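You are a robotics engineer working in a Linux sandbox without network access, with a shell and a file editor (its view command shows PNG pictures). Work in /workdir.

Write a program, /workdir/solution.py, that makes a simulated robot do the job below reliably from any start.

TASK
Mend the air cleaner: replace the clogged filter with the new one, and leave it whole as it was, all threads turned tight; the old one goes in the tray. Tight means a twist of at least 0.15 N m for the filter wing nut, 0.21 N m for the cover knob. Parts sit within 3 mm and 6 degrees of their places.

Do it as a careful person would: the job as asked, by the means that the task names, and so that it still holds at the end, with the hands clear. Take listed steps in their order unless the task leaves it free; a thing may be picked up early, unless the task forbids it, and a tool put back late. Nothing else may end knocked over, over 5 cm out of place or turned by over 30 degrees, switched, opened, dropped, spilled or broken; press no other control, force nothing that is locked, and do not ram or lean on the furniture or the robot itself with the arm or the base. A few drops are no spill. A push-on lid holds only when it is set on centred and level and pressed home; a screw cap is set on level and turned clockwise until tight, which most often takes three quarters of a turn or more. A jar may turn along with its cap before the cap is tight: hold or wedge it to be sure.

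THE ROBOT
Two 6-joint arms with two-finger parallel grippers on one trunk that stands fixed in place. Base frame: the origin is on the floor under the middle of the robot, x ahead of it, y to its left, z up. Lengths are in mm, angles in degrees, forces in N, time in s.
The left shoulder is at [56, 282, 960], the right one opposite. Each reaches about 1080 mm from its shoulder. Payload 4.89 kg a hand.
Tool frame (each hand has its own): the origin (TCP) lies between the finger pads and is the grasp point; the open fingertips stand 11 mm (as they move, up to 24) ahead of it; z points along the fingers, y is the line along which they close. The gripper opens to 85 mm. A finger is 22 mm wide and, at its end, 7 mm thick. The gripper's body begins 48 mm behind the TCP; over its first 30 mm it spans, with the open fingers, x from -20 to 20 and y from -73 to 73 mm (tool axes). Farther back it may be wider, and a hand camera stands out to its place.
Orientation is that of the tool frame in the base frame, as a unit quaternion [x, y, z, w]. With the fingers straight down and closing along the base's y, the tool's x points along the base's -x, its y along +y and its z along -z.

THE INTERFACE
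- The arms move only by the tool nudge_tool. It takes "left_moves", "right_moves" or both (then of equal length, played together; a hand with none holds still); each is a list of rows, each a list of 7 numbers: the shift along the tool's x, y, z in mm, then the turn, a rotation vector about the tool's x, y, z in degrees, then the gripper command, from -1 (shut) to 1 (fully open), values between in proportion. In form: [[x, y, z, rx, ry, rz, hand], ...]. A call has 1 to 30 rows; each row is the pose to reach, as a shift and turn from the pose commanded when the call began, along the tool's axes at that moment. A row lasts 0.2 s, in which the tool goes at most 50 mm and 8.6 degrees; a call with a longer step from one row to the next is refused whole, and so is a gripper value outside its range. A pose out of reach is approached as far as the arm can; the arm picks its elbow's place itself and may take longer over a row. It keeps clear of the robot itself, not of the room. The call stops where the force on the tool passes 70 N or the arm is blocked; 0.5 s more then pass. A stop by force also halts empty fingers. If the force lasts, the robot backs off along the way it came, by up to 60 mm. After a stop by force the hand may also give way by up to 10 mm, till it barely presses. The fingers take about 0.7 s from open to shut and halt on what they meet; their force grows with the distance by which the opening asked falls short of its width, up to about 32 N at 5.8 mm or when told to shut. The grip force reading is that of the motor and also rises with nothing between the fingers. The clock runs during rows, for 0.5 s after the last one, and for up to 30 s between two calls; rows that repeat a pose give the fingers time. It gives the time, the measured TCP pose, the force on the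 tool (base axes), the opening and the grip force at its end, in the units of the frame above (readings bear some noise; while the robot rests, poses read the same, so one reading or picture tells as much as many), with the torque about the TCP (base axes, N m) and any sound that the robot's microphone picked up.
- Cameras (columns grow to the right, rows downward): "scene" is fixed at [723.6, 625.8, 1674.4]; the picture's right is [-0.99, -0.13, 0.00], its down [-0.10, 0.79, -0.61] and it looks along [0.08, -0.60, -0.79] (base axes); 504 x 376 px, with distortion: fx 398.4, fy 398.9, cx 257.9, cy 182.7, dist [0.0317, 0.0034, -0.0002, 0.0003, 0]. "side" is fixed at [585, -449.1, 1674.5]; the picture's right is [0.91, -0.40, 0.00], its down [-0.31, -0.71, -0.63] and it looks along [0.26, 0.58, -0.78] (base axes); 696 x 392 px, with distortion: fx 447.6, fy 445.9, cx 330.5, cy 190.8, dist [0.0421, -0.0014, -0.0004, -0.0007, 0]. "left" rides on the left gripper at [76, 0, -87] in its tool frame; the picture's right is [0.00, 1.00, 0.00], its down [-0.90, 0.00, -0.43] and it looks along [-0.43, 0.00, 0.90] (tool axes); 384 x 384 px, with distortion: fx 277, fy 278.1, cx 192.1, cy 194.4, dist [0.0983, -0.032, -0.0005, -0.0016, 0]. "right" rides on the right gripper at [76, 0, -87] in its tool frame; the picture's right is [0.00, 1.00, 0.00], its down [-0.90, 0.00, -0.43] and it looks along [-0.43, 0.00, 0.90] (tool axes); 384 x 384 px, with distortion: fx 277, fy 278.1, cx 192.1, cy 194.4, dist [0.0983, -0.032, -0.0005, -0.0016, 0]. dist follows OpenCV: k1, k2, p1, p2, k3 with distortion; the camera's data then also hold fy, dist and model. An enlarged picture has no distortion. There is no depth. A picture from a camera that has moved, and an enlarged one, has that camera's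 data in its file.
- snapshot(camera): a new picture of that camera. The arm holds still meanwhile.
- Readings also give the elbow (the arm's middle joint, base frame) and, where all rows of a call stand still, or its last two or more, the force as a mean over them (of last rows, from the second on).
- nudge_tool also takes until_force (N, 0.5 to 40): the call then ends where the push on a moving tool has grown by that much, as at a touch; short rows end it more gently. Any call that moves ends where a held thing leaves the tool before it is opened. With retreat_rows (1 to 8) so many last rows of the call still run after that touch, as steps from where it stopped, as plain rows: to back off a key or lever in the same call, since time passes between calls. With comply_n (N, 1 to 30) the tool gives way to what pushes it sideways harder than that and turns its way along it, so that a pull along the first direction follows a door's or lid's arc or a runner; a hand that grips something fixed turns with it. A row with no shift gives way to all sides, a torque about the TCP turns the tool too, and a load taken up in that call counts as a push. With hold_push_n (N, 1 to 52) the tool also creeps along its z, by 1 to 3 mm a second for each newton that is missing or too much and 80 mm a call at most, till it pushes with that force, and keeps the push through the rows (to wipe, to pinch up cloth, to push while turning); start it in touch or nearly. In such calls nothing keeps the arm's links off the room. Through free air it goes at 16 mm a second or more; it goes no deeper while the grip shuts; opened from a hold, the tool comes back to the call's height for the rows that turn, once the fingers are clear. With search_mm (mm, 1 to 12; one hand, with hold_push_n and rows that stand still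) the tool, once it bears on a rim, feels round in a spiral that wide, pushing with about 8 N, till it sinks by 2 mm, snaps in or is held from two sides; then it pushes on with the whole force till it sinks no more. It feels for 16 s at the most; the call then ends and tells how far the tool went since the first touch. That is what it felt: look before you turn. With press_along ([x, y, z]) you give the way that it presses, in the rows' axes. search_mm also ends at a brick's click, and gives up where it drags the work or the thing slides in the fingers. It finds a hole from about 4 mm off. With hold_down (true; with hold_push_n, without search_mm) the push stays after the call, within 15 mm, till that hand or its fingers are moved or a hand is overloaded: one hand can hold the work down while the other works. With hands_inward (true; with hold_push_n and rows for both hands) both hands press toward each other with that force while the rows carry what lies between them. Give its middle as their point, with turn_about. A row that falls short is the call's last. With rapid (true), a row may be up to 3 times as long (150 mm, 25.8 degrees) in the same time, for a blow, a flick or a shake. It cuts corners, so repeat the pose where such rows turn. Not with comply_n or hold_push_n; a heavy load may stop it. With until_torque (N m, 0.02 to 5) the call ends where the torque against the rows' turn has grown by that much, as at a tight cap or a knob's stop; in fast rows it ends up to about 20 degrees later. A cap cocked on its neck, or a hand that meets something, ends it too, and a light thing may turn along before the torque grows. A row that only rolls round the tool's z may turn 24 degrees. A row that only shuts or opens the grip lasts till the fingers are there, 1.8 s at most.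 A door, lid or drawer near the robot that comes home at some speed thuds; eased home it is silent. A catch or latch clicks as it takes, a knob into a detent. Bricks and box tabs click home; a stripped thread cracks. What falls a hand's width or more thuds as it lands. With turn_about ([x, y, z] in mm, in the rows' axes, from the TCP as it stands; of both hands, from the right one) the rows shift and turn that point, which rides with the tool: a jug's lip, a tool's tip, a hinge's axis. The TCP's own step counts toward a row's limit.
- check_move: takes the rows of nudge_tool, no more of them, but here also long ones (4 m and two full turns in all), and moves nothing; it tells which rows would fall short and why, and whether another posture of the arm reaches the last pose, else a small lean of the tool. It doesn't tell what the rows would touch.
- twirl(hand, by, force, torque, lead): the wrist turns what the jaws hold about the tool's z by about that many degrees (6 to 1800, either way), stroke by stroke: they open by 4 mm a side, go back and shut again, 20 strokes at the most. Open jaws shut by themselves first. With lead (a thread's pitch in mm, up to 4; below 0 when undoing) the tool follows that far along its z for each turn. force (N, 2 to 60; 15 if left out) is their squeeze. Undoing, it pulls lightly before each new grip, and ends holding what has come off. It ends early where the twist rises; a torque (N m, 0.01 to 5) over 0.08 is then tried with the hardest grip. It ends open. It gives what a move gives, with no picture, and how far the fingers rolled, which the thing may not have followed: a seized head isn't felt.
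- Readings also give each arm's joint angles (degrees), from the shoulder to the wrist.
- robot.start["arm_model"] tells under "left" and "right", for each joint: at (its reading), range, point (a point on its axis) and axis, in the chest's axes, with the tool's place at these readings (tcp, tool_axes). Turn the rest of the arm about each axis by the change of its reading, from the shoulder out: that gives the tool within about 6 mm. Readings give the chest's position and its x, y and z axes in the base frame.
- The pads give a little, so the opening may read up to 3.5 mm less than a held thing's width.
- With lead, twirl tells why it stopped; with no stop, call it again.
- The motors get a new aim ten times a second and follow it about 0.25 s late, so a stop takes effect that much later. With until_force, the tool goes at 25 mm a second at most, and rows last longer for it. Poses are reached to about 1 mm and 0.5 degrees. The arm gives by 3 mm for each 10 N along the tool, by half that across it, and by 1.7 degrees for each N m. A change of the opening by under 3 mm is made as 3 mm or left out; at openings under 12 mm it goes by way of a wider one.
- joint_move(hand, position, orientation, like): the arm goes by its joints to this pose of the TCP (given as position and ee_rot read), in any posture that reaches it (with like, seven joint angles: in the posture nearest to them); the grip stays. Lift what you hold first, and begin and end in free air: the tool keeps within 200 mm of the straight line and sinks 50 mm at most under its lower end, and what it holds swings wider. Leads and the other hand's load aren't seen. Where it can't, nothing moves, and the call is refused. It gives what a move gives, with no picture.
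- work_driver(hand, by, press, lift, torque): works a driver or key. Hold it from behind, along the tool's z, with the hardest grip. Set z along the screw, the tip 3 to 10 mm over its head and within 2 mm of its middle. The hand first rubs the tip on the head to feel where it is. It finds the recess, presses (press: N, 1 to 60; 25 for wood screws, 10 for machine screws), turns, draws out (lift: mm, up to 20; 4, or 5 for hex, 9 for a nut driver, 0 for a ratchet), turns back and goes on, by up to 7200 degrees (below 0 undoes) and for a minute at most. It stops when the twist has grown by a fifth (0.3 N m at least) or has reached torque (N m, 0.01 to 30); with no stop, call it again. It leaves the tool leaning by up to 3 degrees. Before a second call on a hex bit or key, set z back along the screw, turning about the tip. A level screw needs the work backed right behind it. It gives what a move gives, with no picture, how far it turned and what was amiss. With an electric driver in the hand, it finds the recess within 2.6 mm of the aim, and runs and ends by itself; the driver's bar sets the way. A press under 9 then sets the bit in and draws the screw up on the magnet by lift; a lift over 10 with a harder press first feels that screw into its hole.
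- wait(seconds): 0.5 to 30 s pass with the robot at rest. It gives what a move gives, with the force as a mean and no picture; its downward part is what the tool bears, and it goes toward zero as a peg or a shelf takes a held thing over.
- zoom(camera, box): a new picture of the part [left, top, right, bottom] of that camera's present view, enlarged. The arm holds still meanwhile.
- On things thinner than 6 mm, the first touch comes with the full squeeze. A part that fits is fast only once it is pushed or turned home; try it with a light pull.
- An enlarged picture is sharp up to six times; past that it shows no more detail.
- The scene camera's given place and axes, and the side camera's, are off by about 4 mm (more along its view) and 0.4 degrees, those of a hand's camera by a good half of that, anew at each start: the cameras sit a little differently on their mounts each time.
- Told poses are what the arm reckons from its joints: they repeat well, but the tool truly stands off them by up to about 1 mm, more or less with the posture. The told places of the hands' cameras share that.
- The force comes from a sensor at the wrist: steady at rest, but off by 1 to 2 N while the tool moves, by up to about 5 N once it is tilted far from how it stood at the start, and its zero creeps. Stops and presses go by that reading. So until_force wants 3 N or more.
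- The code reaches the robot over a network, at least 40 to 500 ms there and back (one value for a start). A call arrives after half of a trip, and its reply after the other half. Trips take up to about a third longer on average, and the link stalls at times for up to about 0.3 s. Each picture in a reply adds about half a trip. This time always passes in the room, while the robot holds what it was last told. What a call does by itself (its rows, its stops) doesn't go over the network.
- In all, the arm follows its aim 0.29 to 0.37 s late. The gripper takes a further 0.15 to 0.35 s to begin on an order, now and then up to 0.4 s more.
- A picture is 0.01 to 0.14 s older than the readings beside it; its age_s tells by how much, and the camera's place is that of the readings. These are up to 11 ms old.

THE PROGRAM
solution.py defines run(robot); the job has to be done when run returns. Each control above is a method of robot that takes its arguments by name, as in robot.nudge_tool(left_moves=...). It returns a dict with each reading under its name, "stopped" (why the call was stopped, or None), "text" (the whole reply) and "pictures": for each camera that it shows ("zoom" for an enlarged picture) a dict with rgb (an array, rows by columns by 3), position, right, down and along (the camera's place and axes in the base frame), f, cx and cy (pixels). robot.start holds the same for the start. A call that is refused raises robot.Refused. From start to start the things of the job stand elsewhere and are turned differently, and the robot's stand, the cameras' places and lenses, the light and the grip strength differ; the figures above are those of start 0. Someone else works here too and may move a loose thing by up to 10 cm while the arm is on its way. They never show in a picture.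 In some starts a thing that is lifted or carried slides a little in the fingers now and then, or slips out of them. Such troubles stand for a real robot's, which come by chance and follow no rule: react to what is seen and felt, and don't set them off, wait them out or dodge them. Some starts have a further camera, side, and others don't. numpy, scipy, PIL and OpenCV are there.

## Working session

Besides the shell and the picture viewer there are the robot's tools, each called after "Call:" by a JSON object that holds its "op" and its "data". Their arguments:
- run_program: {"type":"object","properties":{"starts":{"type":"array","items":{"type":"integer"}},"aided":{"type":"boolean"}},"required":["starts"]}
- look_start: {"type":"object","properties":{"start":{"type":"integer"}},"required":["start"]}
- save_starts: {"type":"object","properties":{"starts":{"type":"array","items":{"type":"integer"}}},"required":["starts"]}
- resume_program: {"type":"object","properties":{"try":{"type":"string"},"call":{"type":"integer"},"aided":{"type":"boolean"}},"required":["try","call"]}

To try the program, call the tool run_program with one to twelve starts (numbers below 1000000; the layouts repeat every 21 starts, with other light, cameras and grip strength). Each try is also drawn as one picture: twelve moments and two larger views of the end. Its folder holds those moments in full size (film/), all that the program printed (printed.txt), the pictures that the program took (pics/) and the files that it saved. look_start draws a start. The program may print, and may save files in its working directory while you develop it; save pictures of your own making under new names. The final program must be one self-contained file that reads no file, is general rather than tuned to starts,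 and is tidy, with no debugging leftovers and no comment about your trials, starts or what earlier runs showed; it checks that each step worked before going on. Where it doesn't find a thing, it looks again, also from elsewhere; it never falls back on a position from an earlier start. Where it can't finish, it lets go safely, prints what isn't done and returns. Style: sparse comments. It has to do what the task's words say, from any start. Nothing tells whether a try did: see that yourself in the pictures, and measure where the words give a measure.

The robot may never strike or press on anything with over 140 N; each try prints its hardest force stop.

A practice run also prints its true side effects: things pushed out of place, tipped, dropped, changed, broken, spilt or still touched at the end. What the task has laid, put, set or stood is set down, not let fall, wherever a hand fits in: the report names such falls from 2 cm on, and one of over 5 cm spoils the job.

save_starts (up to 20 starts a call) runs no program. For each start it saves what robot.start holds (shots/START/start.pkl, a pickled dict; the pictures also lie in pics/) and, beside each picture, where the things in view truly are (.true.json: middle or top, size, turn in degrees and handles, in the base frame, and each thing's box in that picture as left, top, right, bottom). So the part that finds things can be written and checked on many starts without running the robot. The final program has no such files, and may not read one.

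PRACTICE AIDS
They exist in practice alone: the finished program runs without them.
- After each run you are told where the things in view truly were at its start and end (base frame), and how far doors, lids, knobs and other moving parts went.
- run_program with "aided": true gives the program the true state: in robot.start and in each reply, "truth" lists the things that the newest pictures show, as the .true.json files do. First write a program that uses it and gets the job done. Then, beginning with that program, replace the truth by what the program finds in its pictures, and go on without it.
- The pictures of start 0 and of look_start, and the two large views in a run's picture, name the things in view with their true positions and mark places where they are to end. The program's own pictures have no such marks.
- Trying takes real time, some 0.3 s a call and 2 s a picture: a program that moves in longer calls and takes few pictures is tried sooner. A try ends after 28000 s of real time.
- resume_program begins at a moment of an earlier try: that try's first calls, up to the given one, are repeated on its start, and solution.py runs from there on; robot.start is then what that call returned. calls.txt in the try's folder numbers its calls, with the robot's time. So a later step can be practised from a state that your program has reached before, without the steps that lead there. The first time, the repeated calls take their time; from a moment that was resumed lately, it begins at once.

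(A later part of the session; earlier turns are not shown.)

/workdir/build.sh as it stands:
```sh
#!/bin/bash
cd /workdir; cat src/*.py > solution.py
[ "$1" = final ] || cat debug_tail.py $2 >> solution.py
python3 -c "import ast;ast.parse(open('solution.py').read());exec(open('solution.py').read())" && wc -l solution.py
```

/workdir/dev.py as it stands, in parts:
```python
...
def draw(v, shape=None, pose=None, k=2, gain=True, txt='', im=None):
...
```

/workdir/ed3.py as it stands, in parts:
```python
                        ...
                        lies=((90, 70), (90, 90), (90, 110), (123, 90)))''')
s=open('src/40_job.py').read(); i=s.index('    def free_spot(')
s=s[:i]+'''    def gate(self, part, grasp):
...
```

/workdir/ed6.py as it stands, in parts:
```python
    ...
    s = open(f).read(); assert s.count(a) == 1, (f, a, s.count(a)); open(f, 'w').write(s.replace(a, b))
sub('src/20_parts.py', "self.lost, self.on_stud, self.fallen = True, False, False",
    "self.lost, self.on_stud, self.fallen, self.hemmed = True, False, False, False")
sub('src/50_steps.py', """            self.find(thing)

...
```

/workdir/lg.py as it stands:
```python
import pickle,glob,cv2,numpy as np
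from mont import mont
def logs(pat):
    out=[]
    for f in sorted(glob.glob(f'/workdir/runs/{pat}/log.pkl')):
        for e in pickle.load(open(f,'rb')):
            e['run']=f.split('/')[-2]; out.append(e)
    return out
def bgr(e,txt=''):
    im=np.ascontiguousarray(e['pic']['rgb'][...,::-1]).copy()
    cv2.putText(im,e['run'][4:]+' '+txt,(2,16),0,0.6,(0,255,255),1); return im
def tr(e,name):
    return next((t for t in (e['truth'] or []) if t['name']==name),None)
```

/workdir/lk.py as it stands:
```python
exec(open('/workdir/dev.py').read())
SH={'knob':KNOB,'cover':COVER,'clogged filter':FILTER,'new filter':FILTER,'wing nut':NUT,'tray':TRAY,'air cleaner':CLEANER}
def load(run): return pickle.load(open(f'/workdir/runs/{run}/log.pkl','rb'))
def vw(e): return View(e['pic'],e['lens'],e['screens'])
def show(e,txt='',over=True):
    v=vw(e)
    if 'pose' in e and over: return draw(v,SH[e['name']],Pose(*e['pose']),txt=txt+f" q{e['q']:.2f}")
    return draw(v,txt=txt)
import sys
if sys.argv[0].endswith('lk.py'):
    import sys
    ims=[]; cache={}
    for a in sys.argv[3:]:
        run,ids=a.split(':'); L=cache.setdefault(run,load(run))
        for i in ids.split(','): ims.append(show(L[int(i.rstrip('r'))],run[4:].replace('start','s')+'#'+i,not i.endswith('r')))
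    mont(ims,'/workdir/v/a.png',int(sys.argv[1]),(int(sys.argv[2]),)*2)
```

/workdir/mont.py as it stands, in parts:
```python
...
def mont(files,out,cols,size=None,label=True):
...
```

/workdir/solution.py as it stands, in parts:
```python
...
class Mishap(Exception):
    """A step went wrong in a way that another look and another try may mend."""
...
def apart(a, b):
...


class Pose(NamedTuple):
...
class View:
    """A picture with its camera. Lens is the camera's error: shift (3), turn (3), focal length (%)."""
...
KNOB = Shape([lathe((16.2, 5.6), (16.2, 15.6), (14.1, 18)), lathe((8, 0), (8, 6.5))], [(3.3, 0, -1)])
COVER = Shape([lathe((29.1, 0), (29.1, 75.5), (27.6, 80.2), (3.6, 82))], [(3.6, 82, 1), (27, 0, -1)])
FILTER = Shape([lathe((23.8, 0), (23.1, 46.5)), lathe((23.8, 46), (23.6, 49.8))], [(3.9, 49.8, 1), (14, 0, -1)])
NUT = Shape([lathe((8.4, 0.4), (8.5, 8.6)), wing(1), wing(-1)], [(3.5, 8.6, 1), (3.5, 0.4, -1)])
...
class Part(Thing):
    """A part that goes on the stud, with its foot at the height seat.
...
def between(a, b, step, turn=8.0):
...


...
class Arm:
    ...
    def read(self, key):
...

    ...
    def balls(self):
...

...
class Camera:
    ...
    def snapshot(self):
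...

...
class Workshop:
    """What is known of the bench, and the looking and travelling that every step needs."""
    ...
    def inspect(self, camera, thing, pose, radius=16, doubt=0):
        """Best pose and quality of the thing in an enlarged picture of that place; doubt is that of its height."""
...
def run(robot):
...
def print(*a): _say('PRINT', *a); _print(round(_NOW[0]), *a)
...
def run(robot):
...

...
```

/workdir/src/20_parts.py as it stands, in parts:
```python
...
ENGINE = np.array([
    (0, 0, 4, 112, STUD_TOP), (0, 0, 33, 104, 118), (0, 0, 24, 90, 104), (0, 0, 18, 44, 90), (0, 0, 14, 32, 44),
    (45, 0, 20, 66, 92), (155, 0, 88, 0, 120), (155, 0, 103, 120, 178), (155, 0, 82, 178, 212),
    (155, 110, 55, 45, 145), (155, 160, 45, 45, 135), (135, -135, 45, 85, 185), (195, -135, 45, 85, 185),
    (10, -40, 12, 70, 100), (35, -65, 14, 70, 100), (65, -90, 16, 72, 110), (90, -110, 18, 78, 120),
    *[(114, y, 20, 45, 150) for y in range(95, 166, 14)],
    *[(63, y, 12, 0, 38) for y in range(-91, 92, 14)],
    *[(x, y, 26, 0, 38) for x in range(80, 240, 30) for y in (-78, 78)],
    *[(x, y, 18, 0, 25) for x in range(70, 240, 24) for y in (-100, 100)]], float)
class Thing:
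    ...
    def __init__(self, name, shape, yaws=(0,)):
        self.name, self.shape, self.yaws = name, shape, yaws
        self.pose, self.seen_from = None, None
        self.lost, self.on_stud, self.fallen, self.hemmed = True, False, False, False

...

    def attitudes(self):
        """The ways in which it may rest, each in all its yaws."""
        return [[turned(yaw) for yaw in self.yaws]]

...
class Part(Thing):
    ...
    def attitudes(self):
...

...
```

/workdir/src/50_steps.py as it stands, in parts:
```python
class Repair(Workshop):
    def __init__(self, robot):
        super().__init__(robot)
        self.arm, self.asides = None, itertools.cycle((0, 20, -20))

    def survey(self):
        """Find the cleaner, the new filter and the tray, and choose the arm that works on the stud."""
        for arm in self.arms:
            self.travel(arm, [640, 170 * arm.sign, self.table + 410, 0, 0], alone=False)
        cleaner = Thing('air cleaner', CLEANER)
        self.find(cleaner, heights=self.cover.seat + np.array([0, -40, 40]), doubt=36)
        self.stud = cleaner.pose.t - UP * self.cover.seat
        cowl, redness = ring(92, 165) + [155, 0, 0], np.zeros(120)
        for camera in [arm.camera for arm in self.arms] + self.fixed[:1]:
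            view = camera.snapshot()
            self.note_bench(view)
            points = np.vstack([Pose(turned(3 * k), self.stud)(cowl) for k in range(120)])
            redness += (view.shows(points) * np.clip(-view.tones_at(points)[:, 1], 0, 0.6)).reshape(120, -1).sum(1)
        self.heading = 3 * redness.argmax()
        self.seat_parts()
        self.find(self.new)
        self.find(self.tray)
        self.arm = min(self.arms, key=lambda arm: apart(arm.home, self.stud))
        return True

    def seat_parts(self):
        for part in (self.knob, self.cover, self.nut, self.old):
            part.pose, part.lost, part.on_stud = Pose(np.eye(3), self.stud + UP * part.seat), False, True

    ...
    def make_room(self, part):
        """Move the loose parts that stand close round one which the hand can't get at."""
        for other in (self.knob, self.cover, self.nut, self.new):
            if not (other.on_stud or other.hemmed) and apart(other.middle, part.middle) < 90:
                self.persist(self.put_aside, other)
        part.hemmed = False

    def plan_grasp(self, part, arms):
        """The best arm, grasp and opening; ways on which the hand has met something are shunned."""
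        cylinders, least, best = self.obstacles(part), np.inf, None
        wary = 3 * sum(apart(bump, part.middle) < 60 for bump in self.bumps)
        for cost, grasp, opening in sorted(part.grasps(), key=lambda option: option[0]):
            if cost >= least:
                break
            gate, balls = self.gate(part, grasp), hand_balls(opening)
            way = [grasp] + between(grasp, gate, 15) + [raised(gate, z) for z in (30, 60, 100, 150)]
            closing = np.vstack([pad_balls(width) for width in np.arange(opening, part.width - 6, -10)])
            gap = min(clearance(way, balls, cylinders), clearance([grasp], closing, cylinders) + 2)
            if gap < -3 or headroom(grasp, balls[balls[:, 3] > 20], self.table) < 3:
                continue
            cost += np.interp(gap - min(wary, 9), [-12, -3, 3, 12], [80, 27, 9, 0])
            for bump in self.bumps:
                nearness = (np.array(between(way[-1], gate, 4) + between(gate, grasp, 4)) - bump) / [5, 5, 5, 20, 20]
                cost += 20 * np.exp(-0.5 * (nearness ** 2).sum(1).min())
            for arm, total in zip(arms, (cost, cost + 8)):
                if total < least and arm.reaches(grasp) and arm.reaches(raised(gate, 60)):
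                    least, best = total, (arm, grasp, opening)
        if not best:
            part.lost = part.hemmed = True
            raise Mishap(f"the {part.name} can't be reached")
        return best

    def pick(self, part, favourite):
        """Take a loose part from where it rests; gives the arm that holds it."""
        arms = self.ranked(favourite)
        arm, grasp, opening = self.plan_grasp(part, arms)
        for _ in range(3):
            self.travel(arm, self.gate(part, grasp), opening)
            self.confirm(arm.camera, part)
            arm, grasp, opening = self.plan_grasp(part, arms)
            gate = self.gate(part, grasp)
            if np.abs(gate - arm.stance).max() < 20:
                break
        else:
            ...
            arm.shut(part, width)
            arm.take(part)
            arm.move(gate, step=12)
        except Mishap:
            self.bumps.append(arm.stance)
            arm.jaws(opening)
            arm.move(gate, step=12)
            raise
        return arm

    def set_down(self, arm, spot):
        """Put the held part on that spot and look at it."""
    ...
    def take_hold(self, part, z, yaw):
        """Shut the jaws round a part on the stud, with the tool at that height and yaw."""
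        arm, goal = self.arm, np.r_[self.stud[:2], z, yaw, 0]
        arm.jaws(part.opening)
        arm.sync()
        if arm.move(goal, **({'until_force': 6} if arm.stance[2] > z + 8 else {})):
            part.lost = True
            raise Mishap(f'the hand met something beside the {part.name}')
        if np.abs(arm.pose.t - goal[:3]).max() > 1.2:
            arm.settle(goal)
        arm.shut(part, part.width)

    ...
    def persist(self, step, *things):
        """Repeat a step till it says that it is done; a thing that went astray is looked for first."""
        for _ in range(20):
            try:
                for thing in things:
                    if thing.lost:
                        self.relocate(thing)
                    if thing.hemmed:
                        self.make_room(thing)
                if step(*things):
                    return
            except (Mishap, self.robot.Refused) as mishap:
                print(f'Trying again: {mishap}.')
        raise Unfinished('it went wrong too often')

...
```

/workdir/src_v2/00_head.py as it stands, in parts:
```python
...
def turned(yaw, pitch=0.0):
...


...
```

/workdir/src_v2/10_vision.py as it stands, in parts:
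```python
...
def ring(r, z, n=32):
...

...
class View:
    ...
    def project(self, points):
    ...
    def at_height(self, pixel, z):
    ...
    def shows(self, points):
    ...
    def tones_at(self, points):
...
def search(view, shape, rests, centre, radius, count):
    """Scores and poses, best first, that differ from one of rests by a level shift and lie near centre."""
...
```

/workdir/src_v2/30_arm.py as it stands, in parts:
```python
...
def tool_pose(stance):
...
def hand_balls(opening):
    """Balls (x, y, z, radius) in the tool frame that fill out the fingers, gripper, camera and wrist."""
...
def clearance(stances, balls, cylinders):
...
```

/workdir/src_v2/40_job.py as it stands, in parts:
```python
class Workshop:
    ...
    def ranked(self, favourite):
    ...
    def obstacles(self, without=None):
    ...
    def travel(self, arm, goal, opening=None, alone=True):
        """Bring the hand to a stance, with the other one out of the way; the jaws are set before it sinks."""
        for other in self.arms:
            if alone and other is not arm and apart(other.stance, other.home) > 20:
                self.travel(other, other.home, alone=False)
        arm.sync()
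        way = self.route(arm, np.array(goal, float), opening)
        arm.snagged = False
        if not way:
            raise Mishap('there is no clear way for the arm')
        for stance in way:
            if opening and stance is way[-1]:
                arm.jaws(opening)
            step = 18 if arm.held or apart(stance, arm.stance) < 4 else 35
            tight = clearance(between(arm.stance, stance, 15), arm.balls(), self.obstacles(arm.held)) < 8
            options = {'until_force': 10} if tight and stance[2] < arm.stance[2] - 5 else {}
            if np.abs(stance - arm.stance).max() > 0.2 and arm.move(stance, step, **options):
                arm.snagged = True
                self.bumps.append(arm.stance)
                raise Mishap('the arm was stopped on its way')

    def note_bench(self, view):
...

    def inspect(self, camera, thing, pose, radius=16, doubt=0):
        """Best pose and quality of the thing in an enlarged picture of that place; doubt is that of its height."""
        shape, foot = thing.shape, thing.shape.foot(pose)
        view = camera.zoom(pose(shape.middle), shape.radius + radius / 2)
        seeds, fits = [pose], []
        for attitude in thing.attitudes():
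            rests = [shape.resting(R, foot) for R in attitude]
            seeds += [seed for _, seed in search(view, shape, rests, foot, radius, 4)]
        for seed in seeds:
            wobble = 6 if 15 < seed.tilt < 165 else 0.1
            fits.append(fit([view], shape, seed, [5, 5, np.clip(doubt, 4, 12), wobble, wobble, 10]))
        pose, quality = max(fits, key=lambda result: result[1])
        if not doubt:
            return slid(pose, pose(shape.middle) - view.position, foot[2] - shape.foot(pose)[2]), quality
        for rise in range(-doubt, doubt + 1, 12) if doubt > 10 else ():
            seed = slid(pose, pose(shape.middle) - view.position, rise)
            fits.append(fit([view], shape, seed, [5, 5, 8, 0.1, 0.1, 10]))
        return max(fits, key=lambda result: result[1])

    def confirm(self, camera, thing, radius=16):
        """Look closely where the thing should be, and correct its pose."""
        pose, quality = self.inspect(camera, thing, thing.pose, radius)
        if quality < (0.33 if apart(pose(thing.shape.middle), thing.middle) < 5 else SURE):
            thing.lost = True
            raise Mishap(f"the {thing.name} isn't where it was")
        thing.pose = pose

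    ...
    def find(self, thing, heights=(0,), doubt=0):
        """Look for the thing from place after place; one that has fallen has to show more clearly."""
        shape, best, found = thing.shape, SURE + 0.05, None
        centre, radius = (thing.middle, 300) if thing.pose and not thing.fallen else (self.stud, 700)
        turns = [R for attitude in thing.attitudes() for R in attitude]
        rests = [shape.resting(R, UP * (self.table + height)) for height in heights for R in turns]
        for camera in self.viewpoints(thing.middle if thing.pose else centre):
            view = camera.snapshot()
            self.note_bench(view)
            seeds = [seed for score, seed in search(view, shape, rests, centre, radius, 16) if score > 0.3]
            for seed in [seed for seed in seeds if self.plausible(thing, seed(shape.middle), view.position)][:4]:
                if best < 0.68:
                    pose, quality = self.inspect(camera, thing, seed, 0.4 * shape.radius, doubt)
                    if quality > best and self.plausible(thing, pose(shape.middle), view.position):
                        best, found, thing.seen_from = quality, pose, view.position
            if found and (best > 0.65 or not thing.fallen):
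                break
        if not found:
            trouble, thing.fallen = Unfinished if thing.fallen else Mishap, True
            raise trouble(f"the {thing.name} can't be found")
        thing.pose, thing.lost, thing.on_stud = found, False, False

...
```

```bash
cd /workdir; cat dev.py | head -40; cat eng.py; python3 lk.py 4 380 033_start3:16r,18r,19r,20r,58r,59r,60r,62r
```

```text
import glob
for f in sorted(glob.glob('/workdir/src/[0-3]*.py')): exec(open(f).read())
from lg import *
np.set_printoptions(suppress=True, precision=2, linewidth=170)
Z7=np.zeros(7)
CAL=pickle.load(open('/workdir/cal.pkl','rb'))
SHAPES={'cover knob':KNOB,'air cleaner cover':COVER,'clogged filter':FILTER,'new filter':FILTER,'filter wing nut':NUT}
NAME=dict(knob='cover knob',cover='air cleaner cover',nut='filter wing nut',old='clogged filter',filter='new filter')
def tpose(e,n):
    T=tr(e,n); return None if T is None else Pose(turned(T['yaw']),np.array([*T['centre'][:2],T['centre'][2]-SHAPES[n].middle[2]]))
def draw(v, shape=None, pose=None, k=2, gain=True, txt='', im=None):
    if im is None:
        im=np.ascontiguousarray(v.rgb[...,::-1])
        if gain:
            g=np.log(im.astype(np.float32)+6); lo,hi=np.percentile(g,[0.5,99.5]); im=np.clip((g-lo)/(hi-lo)*255,0,255).astype(np.uint8)
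        im=cv2.resize(im,None,fx=k,fy=k,interpolation=cv2.INTER_CUBIC)
    if pose is not None:
        W=pose(shape.points[shape.edges(v,pose)]); sh=v.shows(W)
        for p,s in zip(v.project(W),sh): cv2.circle(im,(int(((p[0]+.5)*k-.5)*16),int(((p[1]+.5)*k-.5)*16)),int(9*k),(0,0,255) if s else (255,128,0),-1,cv2.LINE_AA,4)
    cv2.putText(im,txt,(4,14*k),0,0.5*k,(0,255,255),k)
    return im
from dev import *
CAL=pickle.load(open('cal.pkl','rb'))
ENG=[(0,0,33,845,853),(0,0,29,853,952),(0,0,24,790,845),(0,0,16,765,790),(35,0,20,795,835),(170,0,115,860,920),(170,0,88,920,950),(170,0,125,768,782),(170,0,90,740,860),
(60,85,26,740,770),(60,-85,26,740,770),(150,150,50,780,880),(150,205,45,780,880),(140,-140,50,820,920),(210,-140,50,820,920)]
def ov(e,v,K,k=2):
    im=draw(v,None,None,None,k)
    for x,y,r,z0,z1 in ENG:
        for z,c in ((z0,(255,128,0)),(z1,(0,0,255))):
            p=v.project(ring(r,z,48)+[K[0]+x,K[1]+y,0])*k
            cv2.polylines(im,[np.int32(p*16)],True,c,1,cv2.LINE_AA,4)
    return im
ims=[]
for run,tag in (('015_start21','survey'),('015_start26','parts'),('015_start23','survey'),('014_start4','table')):
    L=logs(run); K=[tr(e,'cover knob') for e in L if tr(e,'cover knob')][0]['centre']
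    for e in [e for e in L if e['tag']==tag][:2]:
        if len(ims)<6 and not (tag=='parts' and e['at'][2]<950): ims.append(ov(e,View(e['pic'],CAL[run][:7]),K))
mont(ims,'v/a.png',3,(620,620))
```

View /workdir/v/a.png

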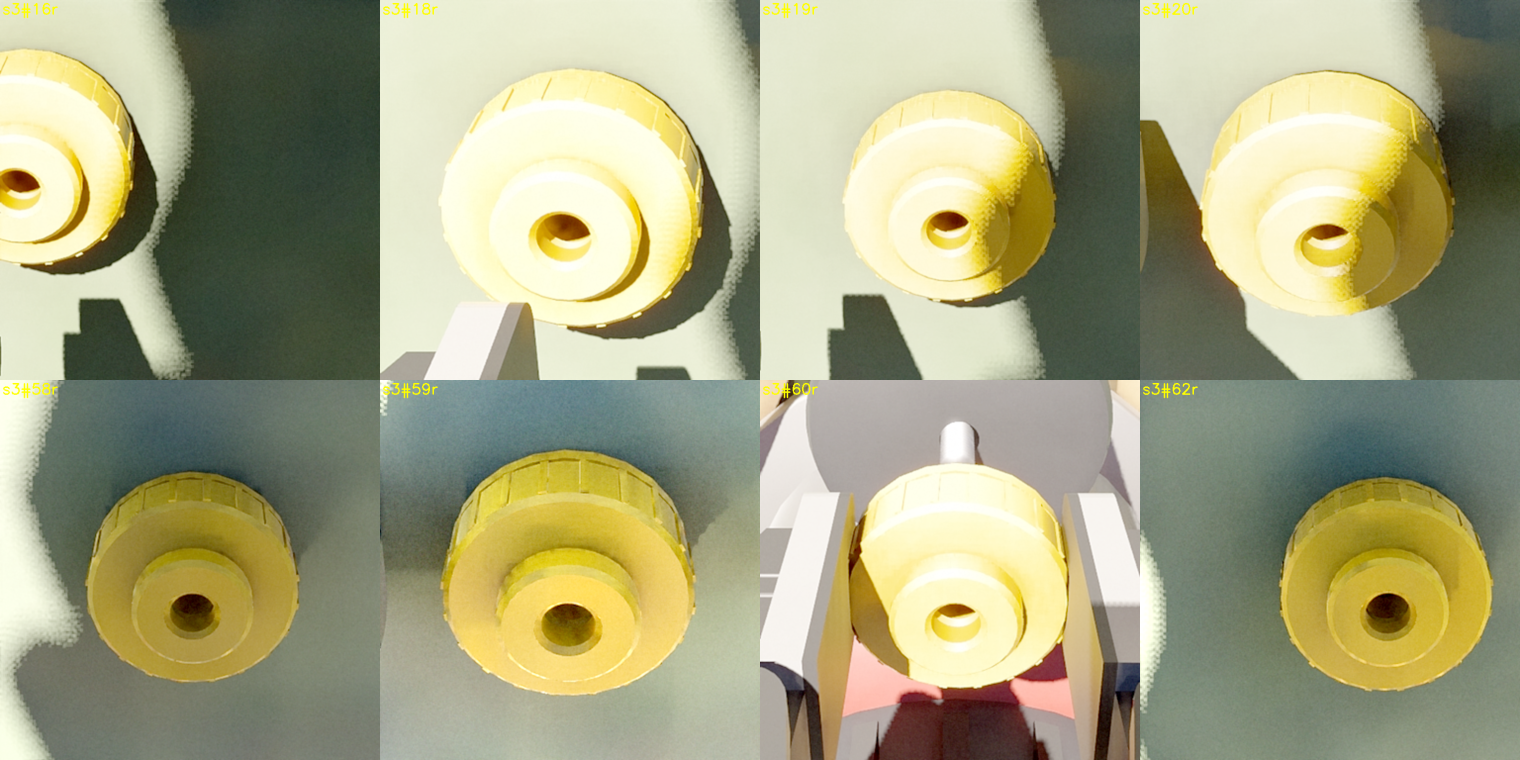

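```bash
cd /workdir; cat > t24.py <<'EOF'
import sys, glob, pickle, multiprocessing as mp
exec(open('/workdir/solution.py').read().split('# -----')[0])
np.set_printoptions(suppress=True, precision=1, linewidth=170)
TN = {'knob': 'cover knob', 'cover': 'air cleaner cover', 'wing nut': 'filter wing nut'}
class Cam:
    def __init__(s, v): s.v = v
    def zoom(s, *a): return s.v
def parts():
    return {'knob': Part('knob', KNOB, 194, 52, (10.6,)*3, lies=((90, 0), (34, 0), (180, 0))), 'cover': Part('cover', COVER, 112, 82, (63, 55, 19)),
     'wing nut': Part('wing nut', NUT, 168, 50, (4.5, 12.5, 12.5), yaws=range(0, 180, 12), lies=((123, 90), (90, 70), (90, 90), (90, 110))),
     'clogged filter': Part('clogged filter', FILTER, 118, 72, (38, 32, 12)), 'new filter': Part('new filter', FILTER, 118, 72, (38, 32, 12))}
def one(run):
    cv2.setNumThreads(1)
    L = pickle.load(open(run + '/log.pkl', 'rb')); P = parts(); out = []
    for i, e in enumerate(L):
        if e['tag'] != 'inspect' or e['name'] not in P: continue
        t = e['truth'].get(TN.get(e['name'], e['name']))
        part = P[e['name']]; seed = Pose(*e['seed'])
        if not t or t['centre'][2] > 800 or apart(np.array(t['centre']), seed(part.shape.middle)) > 10 or e['pic']['position'][2] > 1250 or len(e['args']) > 1: continue
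        if seed.tilt > 5: continue
        part.fallen = True
        v = View(e['pic'], e['lens'], e['screens'])
        pose, q = Workshop.inspect(None, Cam(v), part, seed, *e['args'])
        out.append((run[5:], i, e['name'], t.get('tilt'), round(pose.tilt), round(q, 2), round(e['q'], 2), e['args']))
    return out
if __name__ == '__main__':
    runs = sorted(r for a in sys.argv[1:] for r in glob.glob(f'runs/{a}*'))
    with mp.Pool() as p: R = [x for o in p.map(one, runs, 1) for x in o]
    print(len(R))
    for r in R:
        if abs((r[3] or 0) - r[4]) > 15 or (r[3] or 0) > 15: print(r)
EOF
nproc; time OMP_NUM_THREADS=1 OPENBLAS_NUM_THREADS=1 timeout 560 python3 t24.py 033 031
```

```text
2
372
('033_start11', 55, 'wing nut', 0, 118, 0.18, 0.18, (8,))
('033_start11', 59, 'wing nut', 0, 117, 0.21, 0.21, (8,))
('033_start11', 63, 'wing nut', 0, 117, 0.23, 0.23, (8,))
('033_start11', 68, 'wing nut', 0, 121, 0.14, 0.14, (8,))
('033_start11', 74, 'wing nut', 0, 114, 0.24, 0.24, (8,))
('033_start11', 78, 'wing nut', 0, 114, 0.23, 0.23, (8,))
('033_start11', 85, 'wing nut', 0, 115, 0.25, 0.25, (8,))
('033_start11', 88, 'wing nut', 0, 118, 0.19, 0.19, (16,))
('033_start11', 111, 'wing nut', 0, 114, 0.2, 0.2, (8,))
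('033_start2', 74, 'wing nut', 0, 119, 0.12, 0.12, (8,))
('033_start3', 19, 'knob', 180, 180, 0.79, 0.67, (16,))
('033_start3', 20, 'knob', 180, 180, 0.8, 0.67, (8,))
('033_start3', 21, 'knob', 180, 180, 0.82, 0.67, (16,))
('033_start3', 58, 'knob', 180, 180, 0.79, 0.68, (16,))
('033_start3', 59, 'knob', 180, 180, 0.83, 0.69, (8,))
('033_start3', 62, 'knob', 180, 180, 0.81, 0.68, (16,))
('033_start3', 63, 'knob', 180, 180, 0.82, 0.68, (16,))
('033_start3', 64, 'knob', 180, 180, 0.85, 0.69, (8,))
('033_start6', 52, 'wing nut', 0, 115, 0.14, 0.14, (8,))
real	1m51.054s
user	3m35.640s
sys	0m1.375s
```

```bash
cd /workdir; python3 lk.py 4 380 033_start11:53,54,55,55r 033_start2:37,51,54,61
```

```text
(no output)
```

View /workdir/v/a.png

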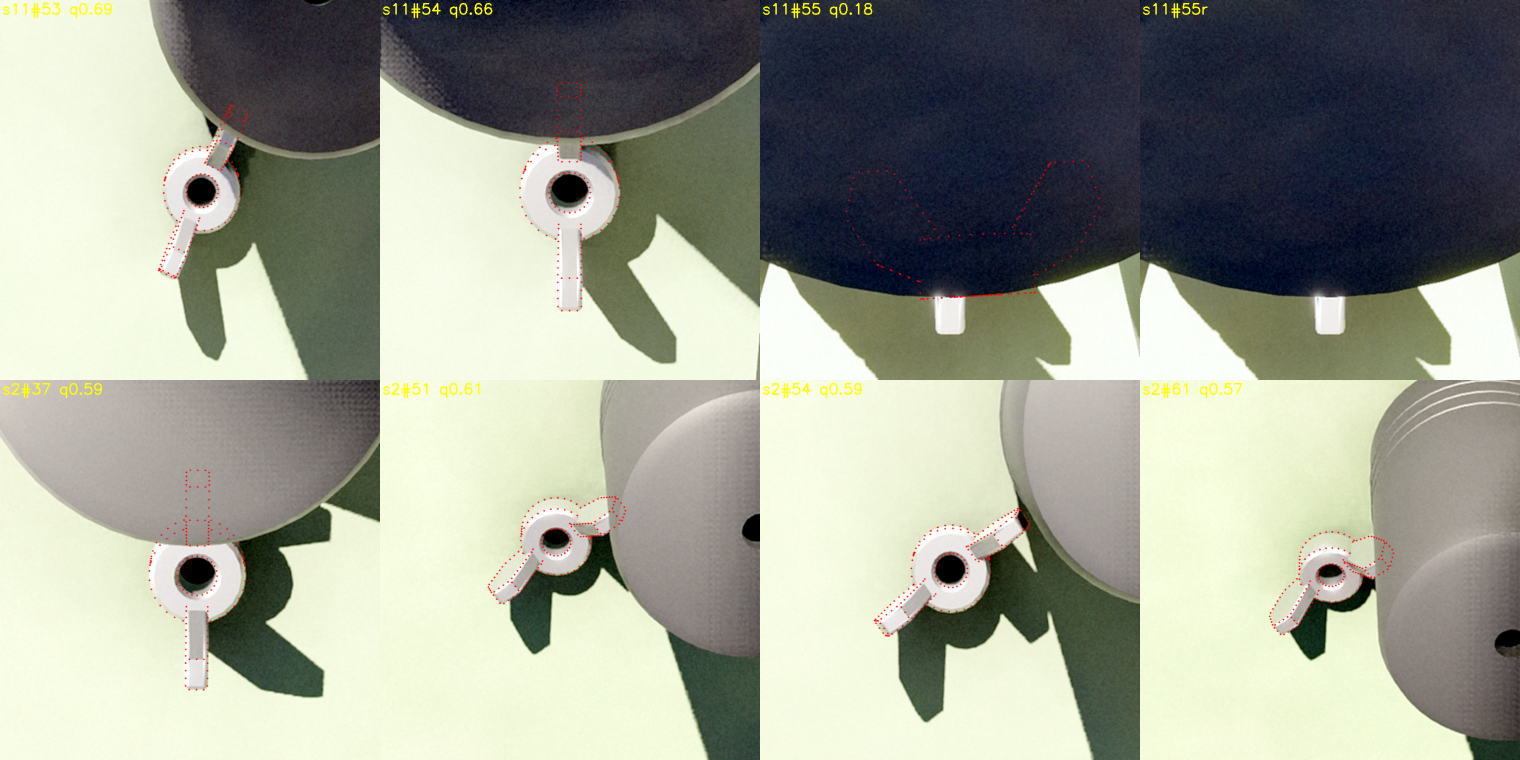

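```bash
cd /workdir; grep STUD runs/033_start5/trace.txt; cat > t25.py <<'EOF'
exec(open('/workdir/lk.py').read().split('import sys')[0])
L=load('033_start5')
stud=np.array([820,200,740.]); 
import re
head=float(re.search(r'STUD \[.*?\] (\d+)',open('runs/033_start5/trace.txt').read()).group(1))
E=ENGINE+[0,0,0,740,740]; E[:,:2]=E[:,:2]@turned(head)[:2,:2].T+stud[:2]
st=np.array([855.1,394.4,817,74,15]); B=hand_balls(50)
for b in B:
    c=clearance([st],b[None],E)
    if c<25: print(b, tool_pose(st)(b[:3]), round(c,1))
ims=[]
snaps=[(i,e) for i,e in enumerate(L) if e['tag']=='snap']
print([(i,e['name'],np.round(e['pic']['position'])) for i,e in snaps])
for i,e in snaps:
    v=vw(e)
    if e['name']=='left' and v.shows(np.array([[930,380,860.]]))[0] and len(ims)<3:
        im=draw(v,k=2,txt=str(i))
        for x,y,r,z0,z1 in E:
            if y>280 and z1>800:
                for z,c in ((z1,(0,0,255)),):
                    cv2.polylines(im,[np.int32(v.project(ring(r,z,48)+[x,y,0])*2*16)],True,c,1,cv2.LINE_AA,4)
        ims.append(im)
mont(ims,'v/a.png',3,(640,640))
EOF
python3 t25.py
```

```text
  33.2 STUD [819.9 200.2 740.2] 357 [1.2, -0.47, 5.07, -0.08, -0.01, -0.02, 0.5]
[  0.  -39.  -21.4  15. ] [891.06 378.33 837.67] 20.0
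[  0.  -37.  -39.4  19. ] [887.86 374.4  855.06] 17.8
[  0.   -45.08 -58.7   16.5 ] [894.25 367.37 873.7 ] 12.5
[  0.   -53.17 -78.    14.  ] [900.64 360.34 892.34] 8.0
[(0, 'left', array([ 563.,  171., 1237.])), (2, 'left', array([ 563.,  170., 1237.])), (3, 'right', array([ 565., -170., 1237.])), (4, 'scene', array([ 369., -492., 1996.])), (5, 'left', array([ 563.,  171., 1237.])), (7, 'left', array([ 563.,  171., 1237.])), (19, 'right', array([615.,  50., 918.])), (20, 'scene', array([ 369., -492., 1996.])), (23, 'side', array([ 506.,  543., 1712.])), (28, 'left', array([ 546.,   52., 1127.])), (32, 'right', array([717., -49., 982.])), (45, 'left', array([ 858.,  334., 1045.])), (59, 'left', array([ 743.,  200., 1084.])), (63, 'scene', array([ 369., -492., 1996.])), (68, 'side', array([ 506.,  543., 1712.])), (73, 'left', array([ 674.,  201., 1127.])), (75, 'left', array([ 773.,  200., 1127.])), (77, 'left', array([ 574.,  201., 1128.])), (82, 'left', array([ 669.,  395., 1128.])), (87, 'left', array([ 669.,    7., 1129.])), (92, 'left', array([ 624.,  521., 1127.])), (97, 'right', array([ 624., -120., 1127.]))]
```

View /workdir/v/a.png

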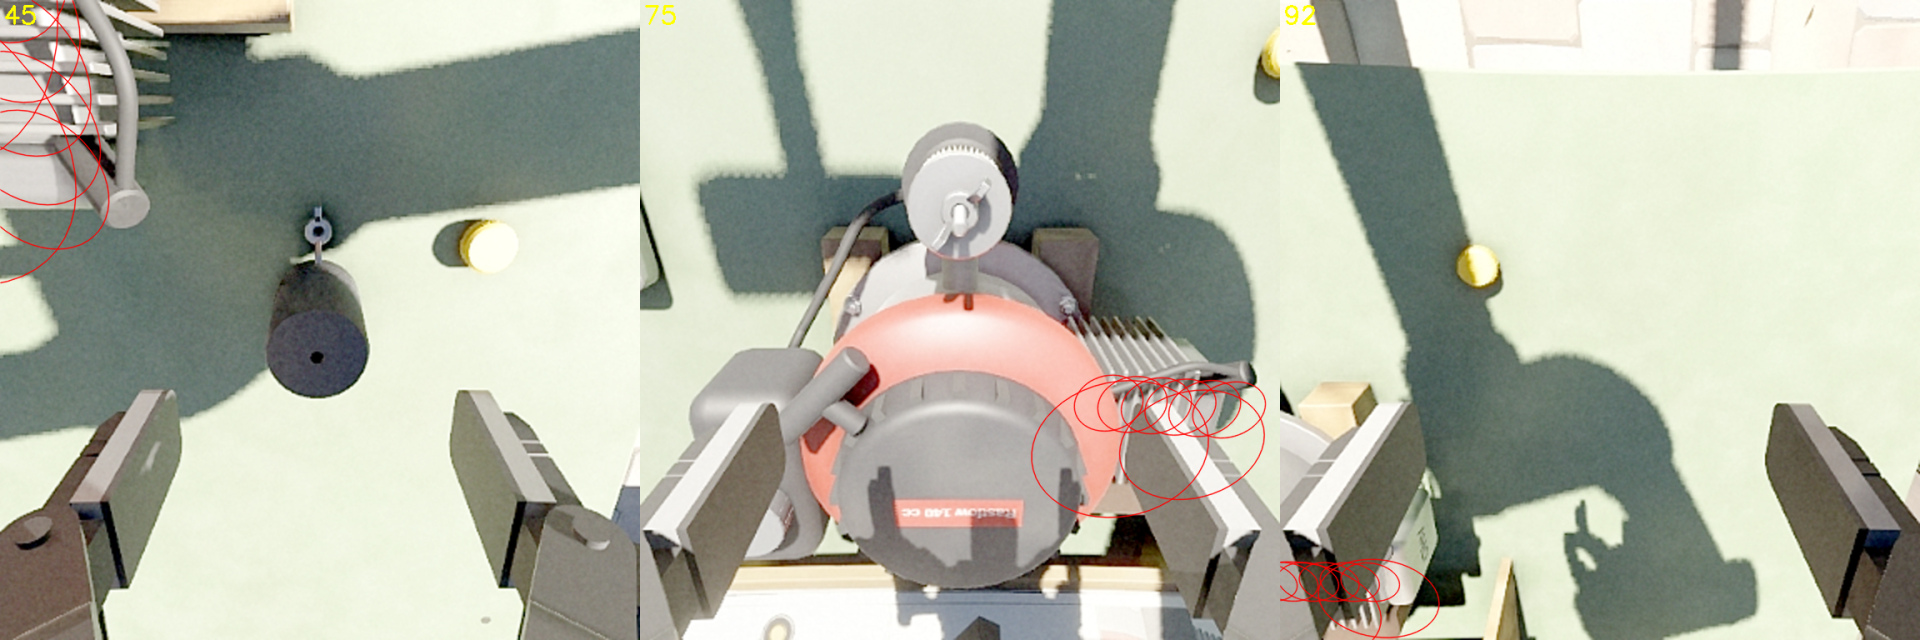

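```bash
cd /workdir; cat > t26.py <<'EOF'
exec(open('/workdir/lk.py').read().split('import sys')[0])
L=load('033_start5')
a,b=vw(L[45]),vw(L[75])
for z in range(860,921,6):
    print(z, a.at_height(np.array([124,203])*0.6,z)-[820,200,740], b.at_height(np.array([605,370])*0.6,z)-[820,200,740], a.at_height(np.array([100,50])*0.6,z)-[820,200,740])
EOF
python3 t26.py; grep -h "STUD" runs/03[0-3]*/trace.txt | awk -F']' '{print $2}' | awk '{print $1}' | sort | uniq -c
```

```text
860 [110.8  169.98 120.  ] [112.91 182.05 120.  ] [108.04 121.92 120.  ]
866 [108.34 168.83 126.  ] [109.29 177.91 126.  ] [105.67 122.37 126.  ]
872 [105.88 167.68 132.  ] [105.68 173.76 132.  ] [103.31 122.82 132.  ]
878 [103.43 166.54 138.  ] [102.06 169.62 138.  ] [100.94 123.27 138.  ]
884 [100.97 165.39 144.  ] [ 98.44 165.48 144.  ] [ 98.58 123.72 144.  ]
890 [ 98.51 164.24 150.  ] [ 94.83 161.33 150.  ] [ 96.21 124.17 150.  ]
896 [ 96.06 163.09 156.  ] [ 91.21 157.19 156.  ] [ 93.85 124.62 156.  ]
902 [ 93.6  161.95 162.  ] [ 87.59 153.05 162.  ] [ 91.48 125.07 162.  ]
908 [ 91.14 160.8  168.  ] [ 83.98 148.9  168.  ] [ 89.12 125.53 168.  ]
914 [ 88.68 159.65 174.  ] [ 80.36 144.76 174.  ] [ 86.75 125.98 174.  ]
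920 [ 86.23 158.5  180.  ] [ 76.75 140.61 180.  ] [ 84.39 126.43 180.  ]
     20 0
      7 3
      2 354
     12 357
      3 9
```

```bash
cd /workdir; cat > t27.py <<'EOF'
exec(open('/workdir/lk.py').read().split('import sys')[0])
import re,os
rows=[]
for run in sorted(glob.glob('runs/029*')+glob.glob('runs/03[0-3]*')):
    run=run[5:]; L=load(run); T=open(f'runs/{run}/trace.txt').read()
    m=re.search(r'STUD \[(.*?)\] (\d+)',T); stud=np.array(m.group(1).split(),float); old=(int(m.group(2))+180)%360-180
    first=next(i for i,e in enumerate(L) if e['tag']=='inspect')
    last=max(i for i,e in enumerate(L) if e['tag']=='inspect' and e['name']=='air cleaner')
    views=[vw(e) for e in L[last+1:last+4]]
    cowl=ring(92,165)+[155,0,0]; res=[]
    for v in views:
        pts=np.vstack([Pose(turned(3*k),stud)(cowl) for k in range(120)])
        res.append((v.shows(pts)*np.clip(-v.tones_at(pts)[:,1],0,0.6)).reshape(120,-1).sum(1))
    w=lambda r:(3*r.argmax()+180)%360-180
    def cen(r):
        k=np.maximum(r-0.6*r.max(),0); return round(np.degrees(np.angle((k*np.exp(1j*np.radians(3*np.arange(120)))).sum())),1)
    rows.append((old,w(sum(res)),cen(sum(res)),*[cen(r) for r in res]))
    if abs(old)>3 or abs(rows[-1][2])>2.5: print(run,rows[-1],[round(r.max(),1) for r in res])
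R=np.array(rows); print(len(R),R.mean(0),R.std(0),np.abs(R).max(0))
EOF
python3 t27.py
```

```text
029_start200 (9, np.int64(9), np.float64(4.0), np.float64(4.2), np.float64(-1.4), np.float64(8.7)) [np.float32(7.7), np.float32(3.8), np.float32(9.8)]
029_start203 (-6, np.int64(3), np.float64(-3.4), np.float64(0.0), np.float64(-98.7), np.float64(-4.7)) [np.float32(9.3), np.float32(0.6), np.float32(9.5)]
029_start205 (-6, np.int64(0), np.float64(-3.1), np.float64(-3.7), np.float64(-83.6), np.float64(-4.8)) [np.float32(9.6), np.float32(0.4), np.float32(11.2)]
029_start210 (0, np.int64(0), np.float64(-2.7), np.float64(-3.5), np.float64(-122.6), np.float64(-0.9)) [np.float32(11.4), np.float32(1.1), np.float32(10.6)]
030_start11 (9, np.int64(9), np.float64(1.6), np.float64(6.9), np.float64(-20.8), np.float64(5.2)) [np.float32(7.0), np.float32(4.1), np.float32(9.5)]
030_start2 (-3, np.int64(0), np.float64(-3.8), np.float64(109.3), np.float64(-1.3), np.float64(-8.3)) [np.float32(0.9), np.float32(11.9), np.float32(2.9)]
030_start205 (-6, np.int64(0), np.float64(-3.0), np.float64(-3.7), np.float64(-79.5), np.float64(-4.8)) [np.float32(9.4), np.float32(0.4), np.float32(11.2)]
031_start301 (-3, np.int64(0), np.float64(-2.8), np.float64(-2.2), np.float64(-54.7), np.float64(-3.4)) [np.float32(12.3), np.float32(0.7), np.float32(15.1)]
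031_start308 (0, np.int64(-3), np.float64(-3.2), np.float64(-2.4), np.float64(-118.3), np.float64(-3.2)) [np.float32(9.4), np.float32(0.2), np.float32(13.0)]
031_start309 (-6, np.int64(-3), np.float64(-0.7), np.float64(-2.7), np.float64(-121.9), np.float64(2.1)) [np.float32(11.9), np.float32(0.3), np.float32(9.2)]
031_start310 (-3, np.int64(-3), np.float64(-2.8), np.float64(-1.0), np.float64(-79.6), np.float64(-4.1)) [np.float32(9.4), np.float32(0.6), np.float32(11.9)]
032_start11 (9, np.int64(9), np.float64(1.6), np.float64(7.0), np.float64(-20.5), np.float64(5.2)) [np.float32(7.0), np.float32(4.1), np.float32(9.4)]
032_start2 (-3, np.int64(0), np.float64(-3.8), np.float64(99.9), np.float64(-1.0), np.float64(-8.2)) [np.float32(1.0), np.float32(12.1), np.float32(2.9)]
032_start205 (-3, np.int64(-3), np.float64(-2.9), np.float64(-2.8), np.float64(-81.9), np.float64(-5.0)) [np.float32(9.4), np.float32(0.4), np.float32(11.2)]
033_start11 (9, np.int64(9), np.float64(1.6), np.float64(7.1), np.float64(-20.5), np.float64(5.2)) [np.float32(7.0), np.float32(4.1), np.float32(9.5)]
033_start2 (-3, np.int64(0), np.float64(-3.8), np.float64(109.9), np.float64(-1.2), np.float64(-8.2)) [np.float32(0.9), np.float32(11.9), np.float32(2.9)]
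033_start5 (-3, np.int64(-3), np.float64(-2.6), np.float64(-3.1), np.float64(-117.4), np.float64(-2.1)) [np.float32(11.2), np.float32(1.2), np.float32(9.3)]
56 [ -0.11   0.75  -0.88   6.54 -70.16  -2.94] [ 3.45  3.12  1.69 26.52 44.49 21.39] [  9.    9.    4.  109.9 128.7 159. ]
```

```bash
cd /workdir; cat > ed7.py <<'EOF'
def sub(f, a, b):
    s = open(f).read(); assert s.count(a) == 1, (f, a, s.count(a)); open(f, 'w').write(s.replace(a, b))
P, J, S = 'src/20_parts.py', 'src/40_job.py', 'src/50_steps.py'
sub(P, """        self.pose, self.seen_from = None, None
        self.lost, self.on_stud, self.fallen, self.hemmed = True, False, False, False""",
"""        self.pose, self.seen_from, self.misses = None, None, 0
        self.lost, self.on_stud, self.fallen = True, False, False""")
sub(P, """    def attitudes(self):
        \"\"\"The ways""", """    def attitudes(self, fallen):
        \"\"\"The ways""")
sub(P, """    def attitudes(self):
        ways = super().attitudes()
        for tilt, roll in self.lies if self.fallen else ():""", """    def attitudes(self, fallen):
        ways = super().attitudes(fallen)
        for tilt, roll in self.lies if fallen else ():""")
sub(P, """    *[(114, y, 20, 45, 150) for y in range(95, 166, 14)],
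""", """    *[(114, y, 20, 45, 150) for y in range(95, 166, 14)],
    *[(102, y, 20, 110, 150) for y in range(124, 167, 14)],
""")
sub(J, "def inspect(self, camera, thing, pose, radius=16, doubt=0):", "def inspect(self, camera, thing, pose, radius=16, doubt=0, fallen=False):")
sub(J, "for attitude in thing.attitudes():\n", "for attitude in thing.attitudes(fallen):\n")
sub(J, "self.inspect(camera, thing, thing.pose, radius)\n", "self.inspect(camera, thing, thing.pose, radius, fallen=True)\n")
sub(J, """            thing.lost = True
            raise Mishap(f"the {thing.name} isn't where it was")""", """            thing.lost = True
            self.setbacks.append(camera.arm.stance)
            raise Mishap(f"the {thing.name} isn't where it was")""")
sub(J, "for attitude in thing.attitudes() for R", "for attitude in thing.attitudes(thing.fallen) for R")
sub(J, "0.4 * shape.radius, doubt)", "0.4 * shape.radius, doubt, thing.fallen)")
sub(J, """            tight = clearance(between(arm.stance, stance, 15), arm.balls(), self.obstacles(arm.held)) < 8
            options = {'until_force': 10} if tight and stance[2] < arm.stance[2] - 5 else {}
""", """            gap = clearance(between(arm.stance, stance, 15), arm.balls(), self.obstacles(arm.held))
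            options = {'until_force': 10} if gap < (8 if arm.held else 22) and stance[2] < arm.stance[2] - 5 else {}
""")
sub(S, """        cowl, redness = ring(92, 165) + [155, 0, 0], np.zeros(120)
        for camera in [arm.camera for arm in self.arms] + self.fixed[:1]:
            view = camera.snapshot()
            self.note_bench(view)
            points = np.vstack([Pose(turned(3 * k), self.stud)(cowl) for k in range(120)])
            redness += (view.shows(points) * np.clip(-view.tones_at(points)[:, 1], 0, 0.6)).reshape(120, -1).sum(1)
        self.heading = 3 * redness.argmax()
""", """        self.overviews = [camera.snapshot() for camera in [arm.camera for arm in self.arms] + self.fixed[:1]]
        for view in self.overviews:
            self.note_bench(view)
        self.orient()
""")
sub(S, """    def seat_parts(self):""", """    def orient(self):
        \"\"\"Find which way the engine lies from the stud, by its red cowl.\"\"\"
        angles = np.arange(0, 360, 3)
        points = np.vstack([Pose(turned(angle), self.stud)(ring(92, 165) + [155, 0, 0]) for angle in angles])
        red = sum(view.shows(points) * np.clip(-view.tones_at(points)[:, 1], 0, 0.6) for view in self.overviews)
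        red = red.reshape(len(angles), -1).sum(1)
        near = red.argmax() + np.arange(-15, 16)
        self.heading = 3 * np.average(near, weights=np.maximum(red[near % len(red)] - 0.6 * red.max(), 1e-6))

    def seat_parts(self):""")
sub(S, "self.arm, self.asides = None, itertools.cycle((0, 20, -20))", "self.arm, self.overviews, self.asides = None, [], itertools.cycle((0, 20, -20))")
sub(S, """        self.seat_parts()
        for thing in (self.new, self.tray):""", """        self.seat_parts()
        self.orient()
        for thing in (self.new, self.tray):""")
sub(S, "            part.lost = part.hemmed = True\n", "            part.lost = True\n")
sub(S, """            if not (other.on_stud or other.hemmed) and apart(other.middle, part.middle) < 90:
                self.persist(self.put_aside, other)
        part.hemmed = False""", """            if not other.on_stud and other.misses < 2 and apart(other.middle, part.middle) < 85:
                self.persist(self.put_aside, other)
        part.misses = 0""")
sub(S, "                    if thing.hemmed:\n", "                    if thing.misses >= 2:\n")
sub(S, """        arms = self.ranked(favourite)
        arm, grasp""", """        part.misses += 1
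        arms = self.ranked(favourite)
        arm, grasp""")
sub(S, """            raise
        return arm
""", """            raise
        part.misses = 0
        return arm
""")
import re
for f in (J, S):
    s = open(f).read(); s = s.replace('self.bumps', 'self.setbacks').replace('bump', 'setback'); open(f, 'w').write(s)
sub(S, "ways on which the hand has met something are shunned", "ways that have gone wrong before are shunned")
EOF
python3 ed7.py; ./build.sh final; awk 'length>120' solution.py; grep -n "setback" solution.py; grep -n "attitudes" t*.py | head
```

```text
1274 solution.py
677:        self.stud, self.heading, self.setbacks = np.array([800.0, 0.0, BENCH]), None, []
741:                self.setbacks.append(arm.stance)
773:            self.setbacks.append(camera.arm.stance)
978:        wary = 3 * sum(apart(setback, part.middle) < 60 for setback in self.setbacks)
989:            for setback in self.setbacks:
990:                nearness = (np.array(between(way[-1], gate, 4) + between(gate, grasp, 4)) - setback) / [5, 5, 5, 20, 20]
1029:            self.setbacks.append(arm.stance)
t16.py:16:    A=part.attitudes(); a=0 if rng.random()<(0.9 if part is w.nut else 0.5) else rng.integers(1,len(A))
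```

```bash
cd /workdir; ./build.sh dev x_near.py
```

```text
1357 solution.py
```

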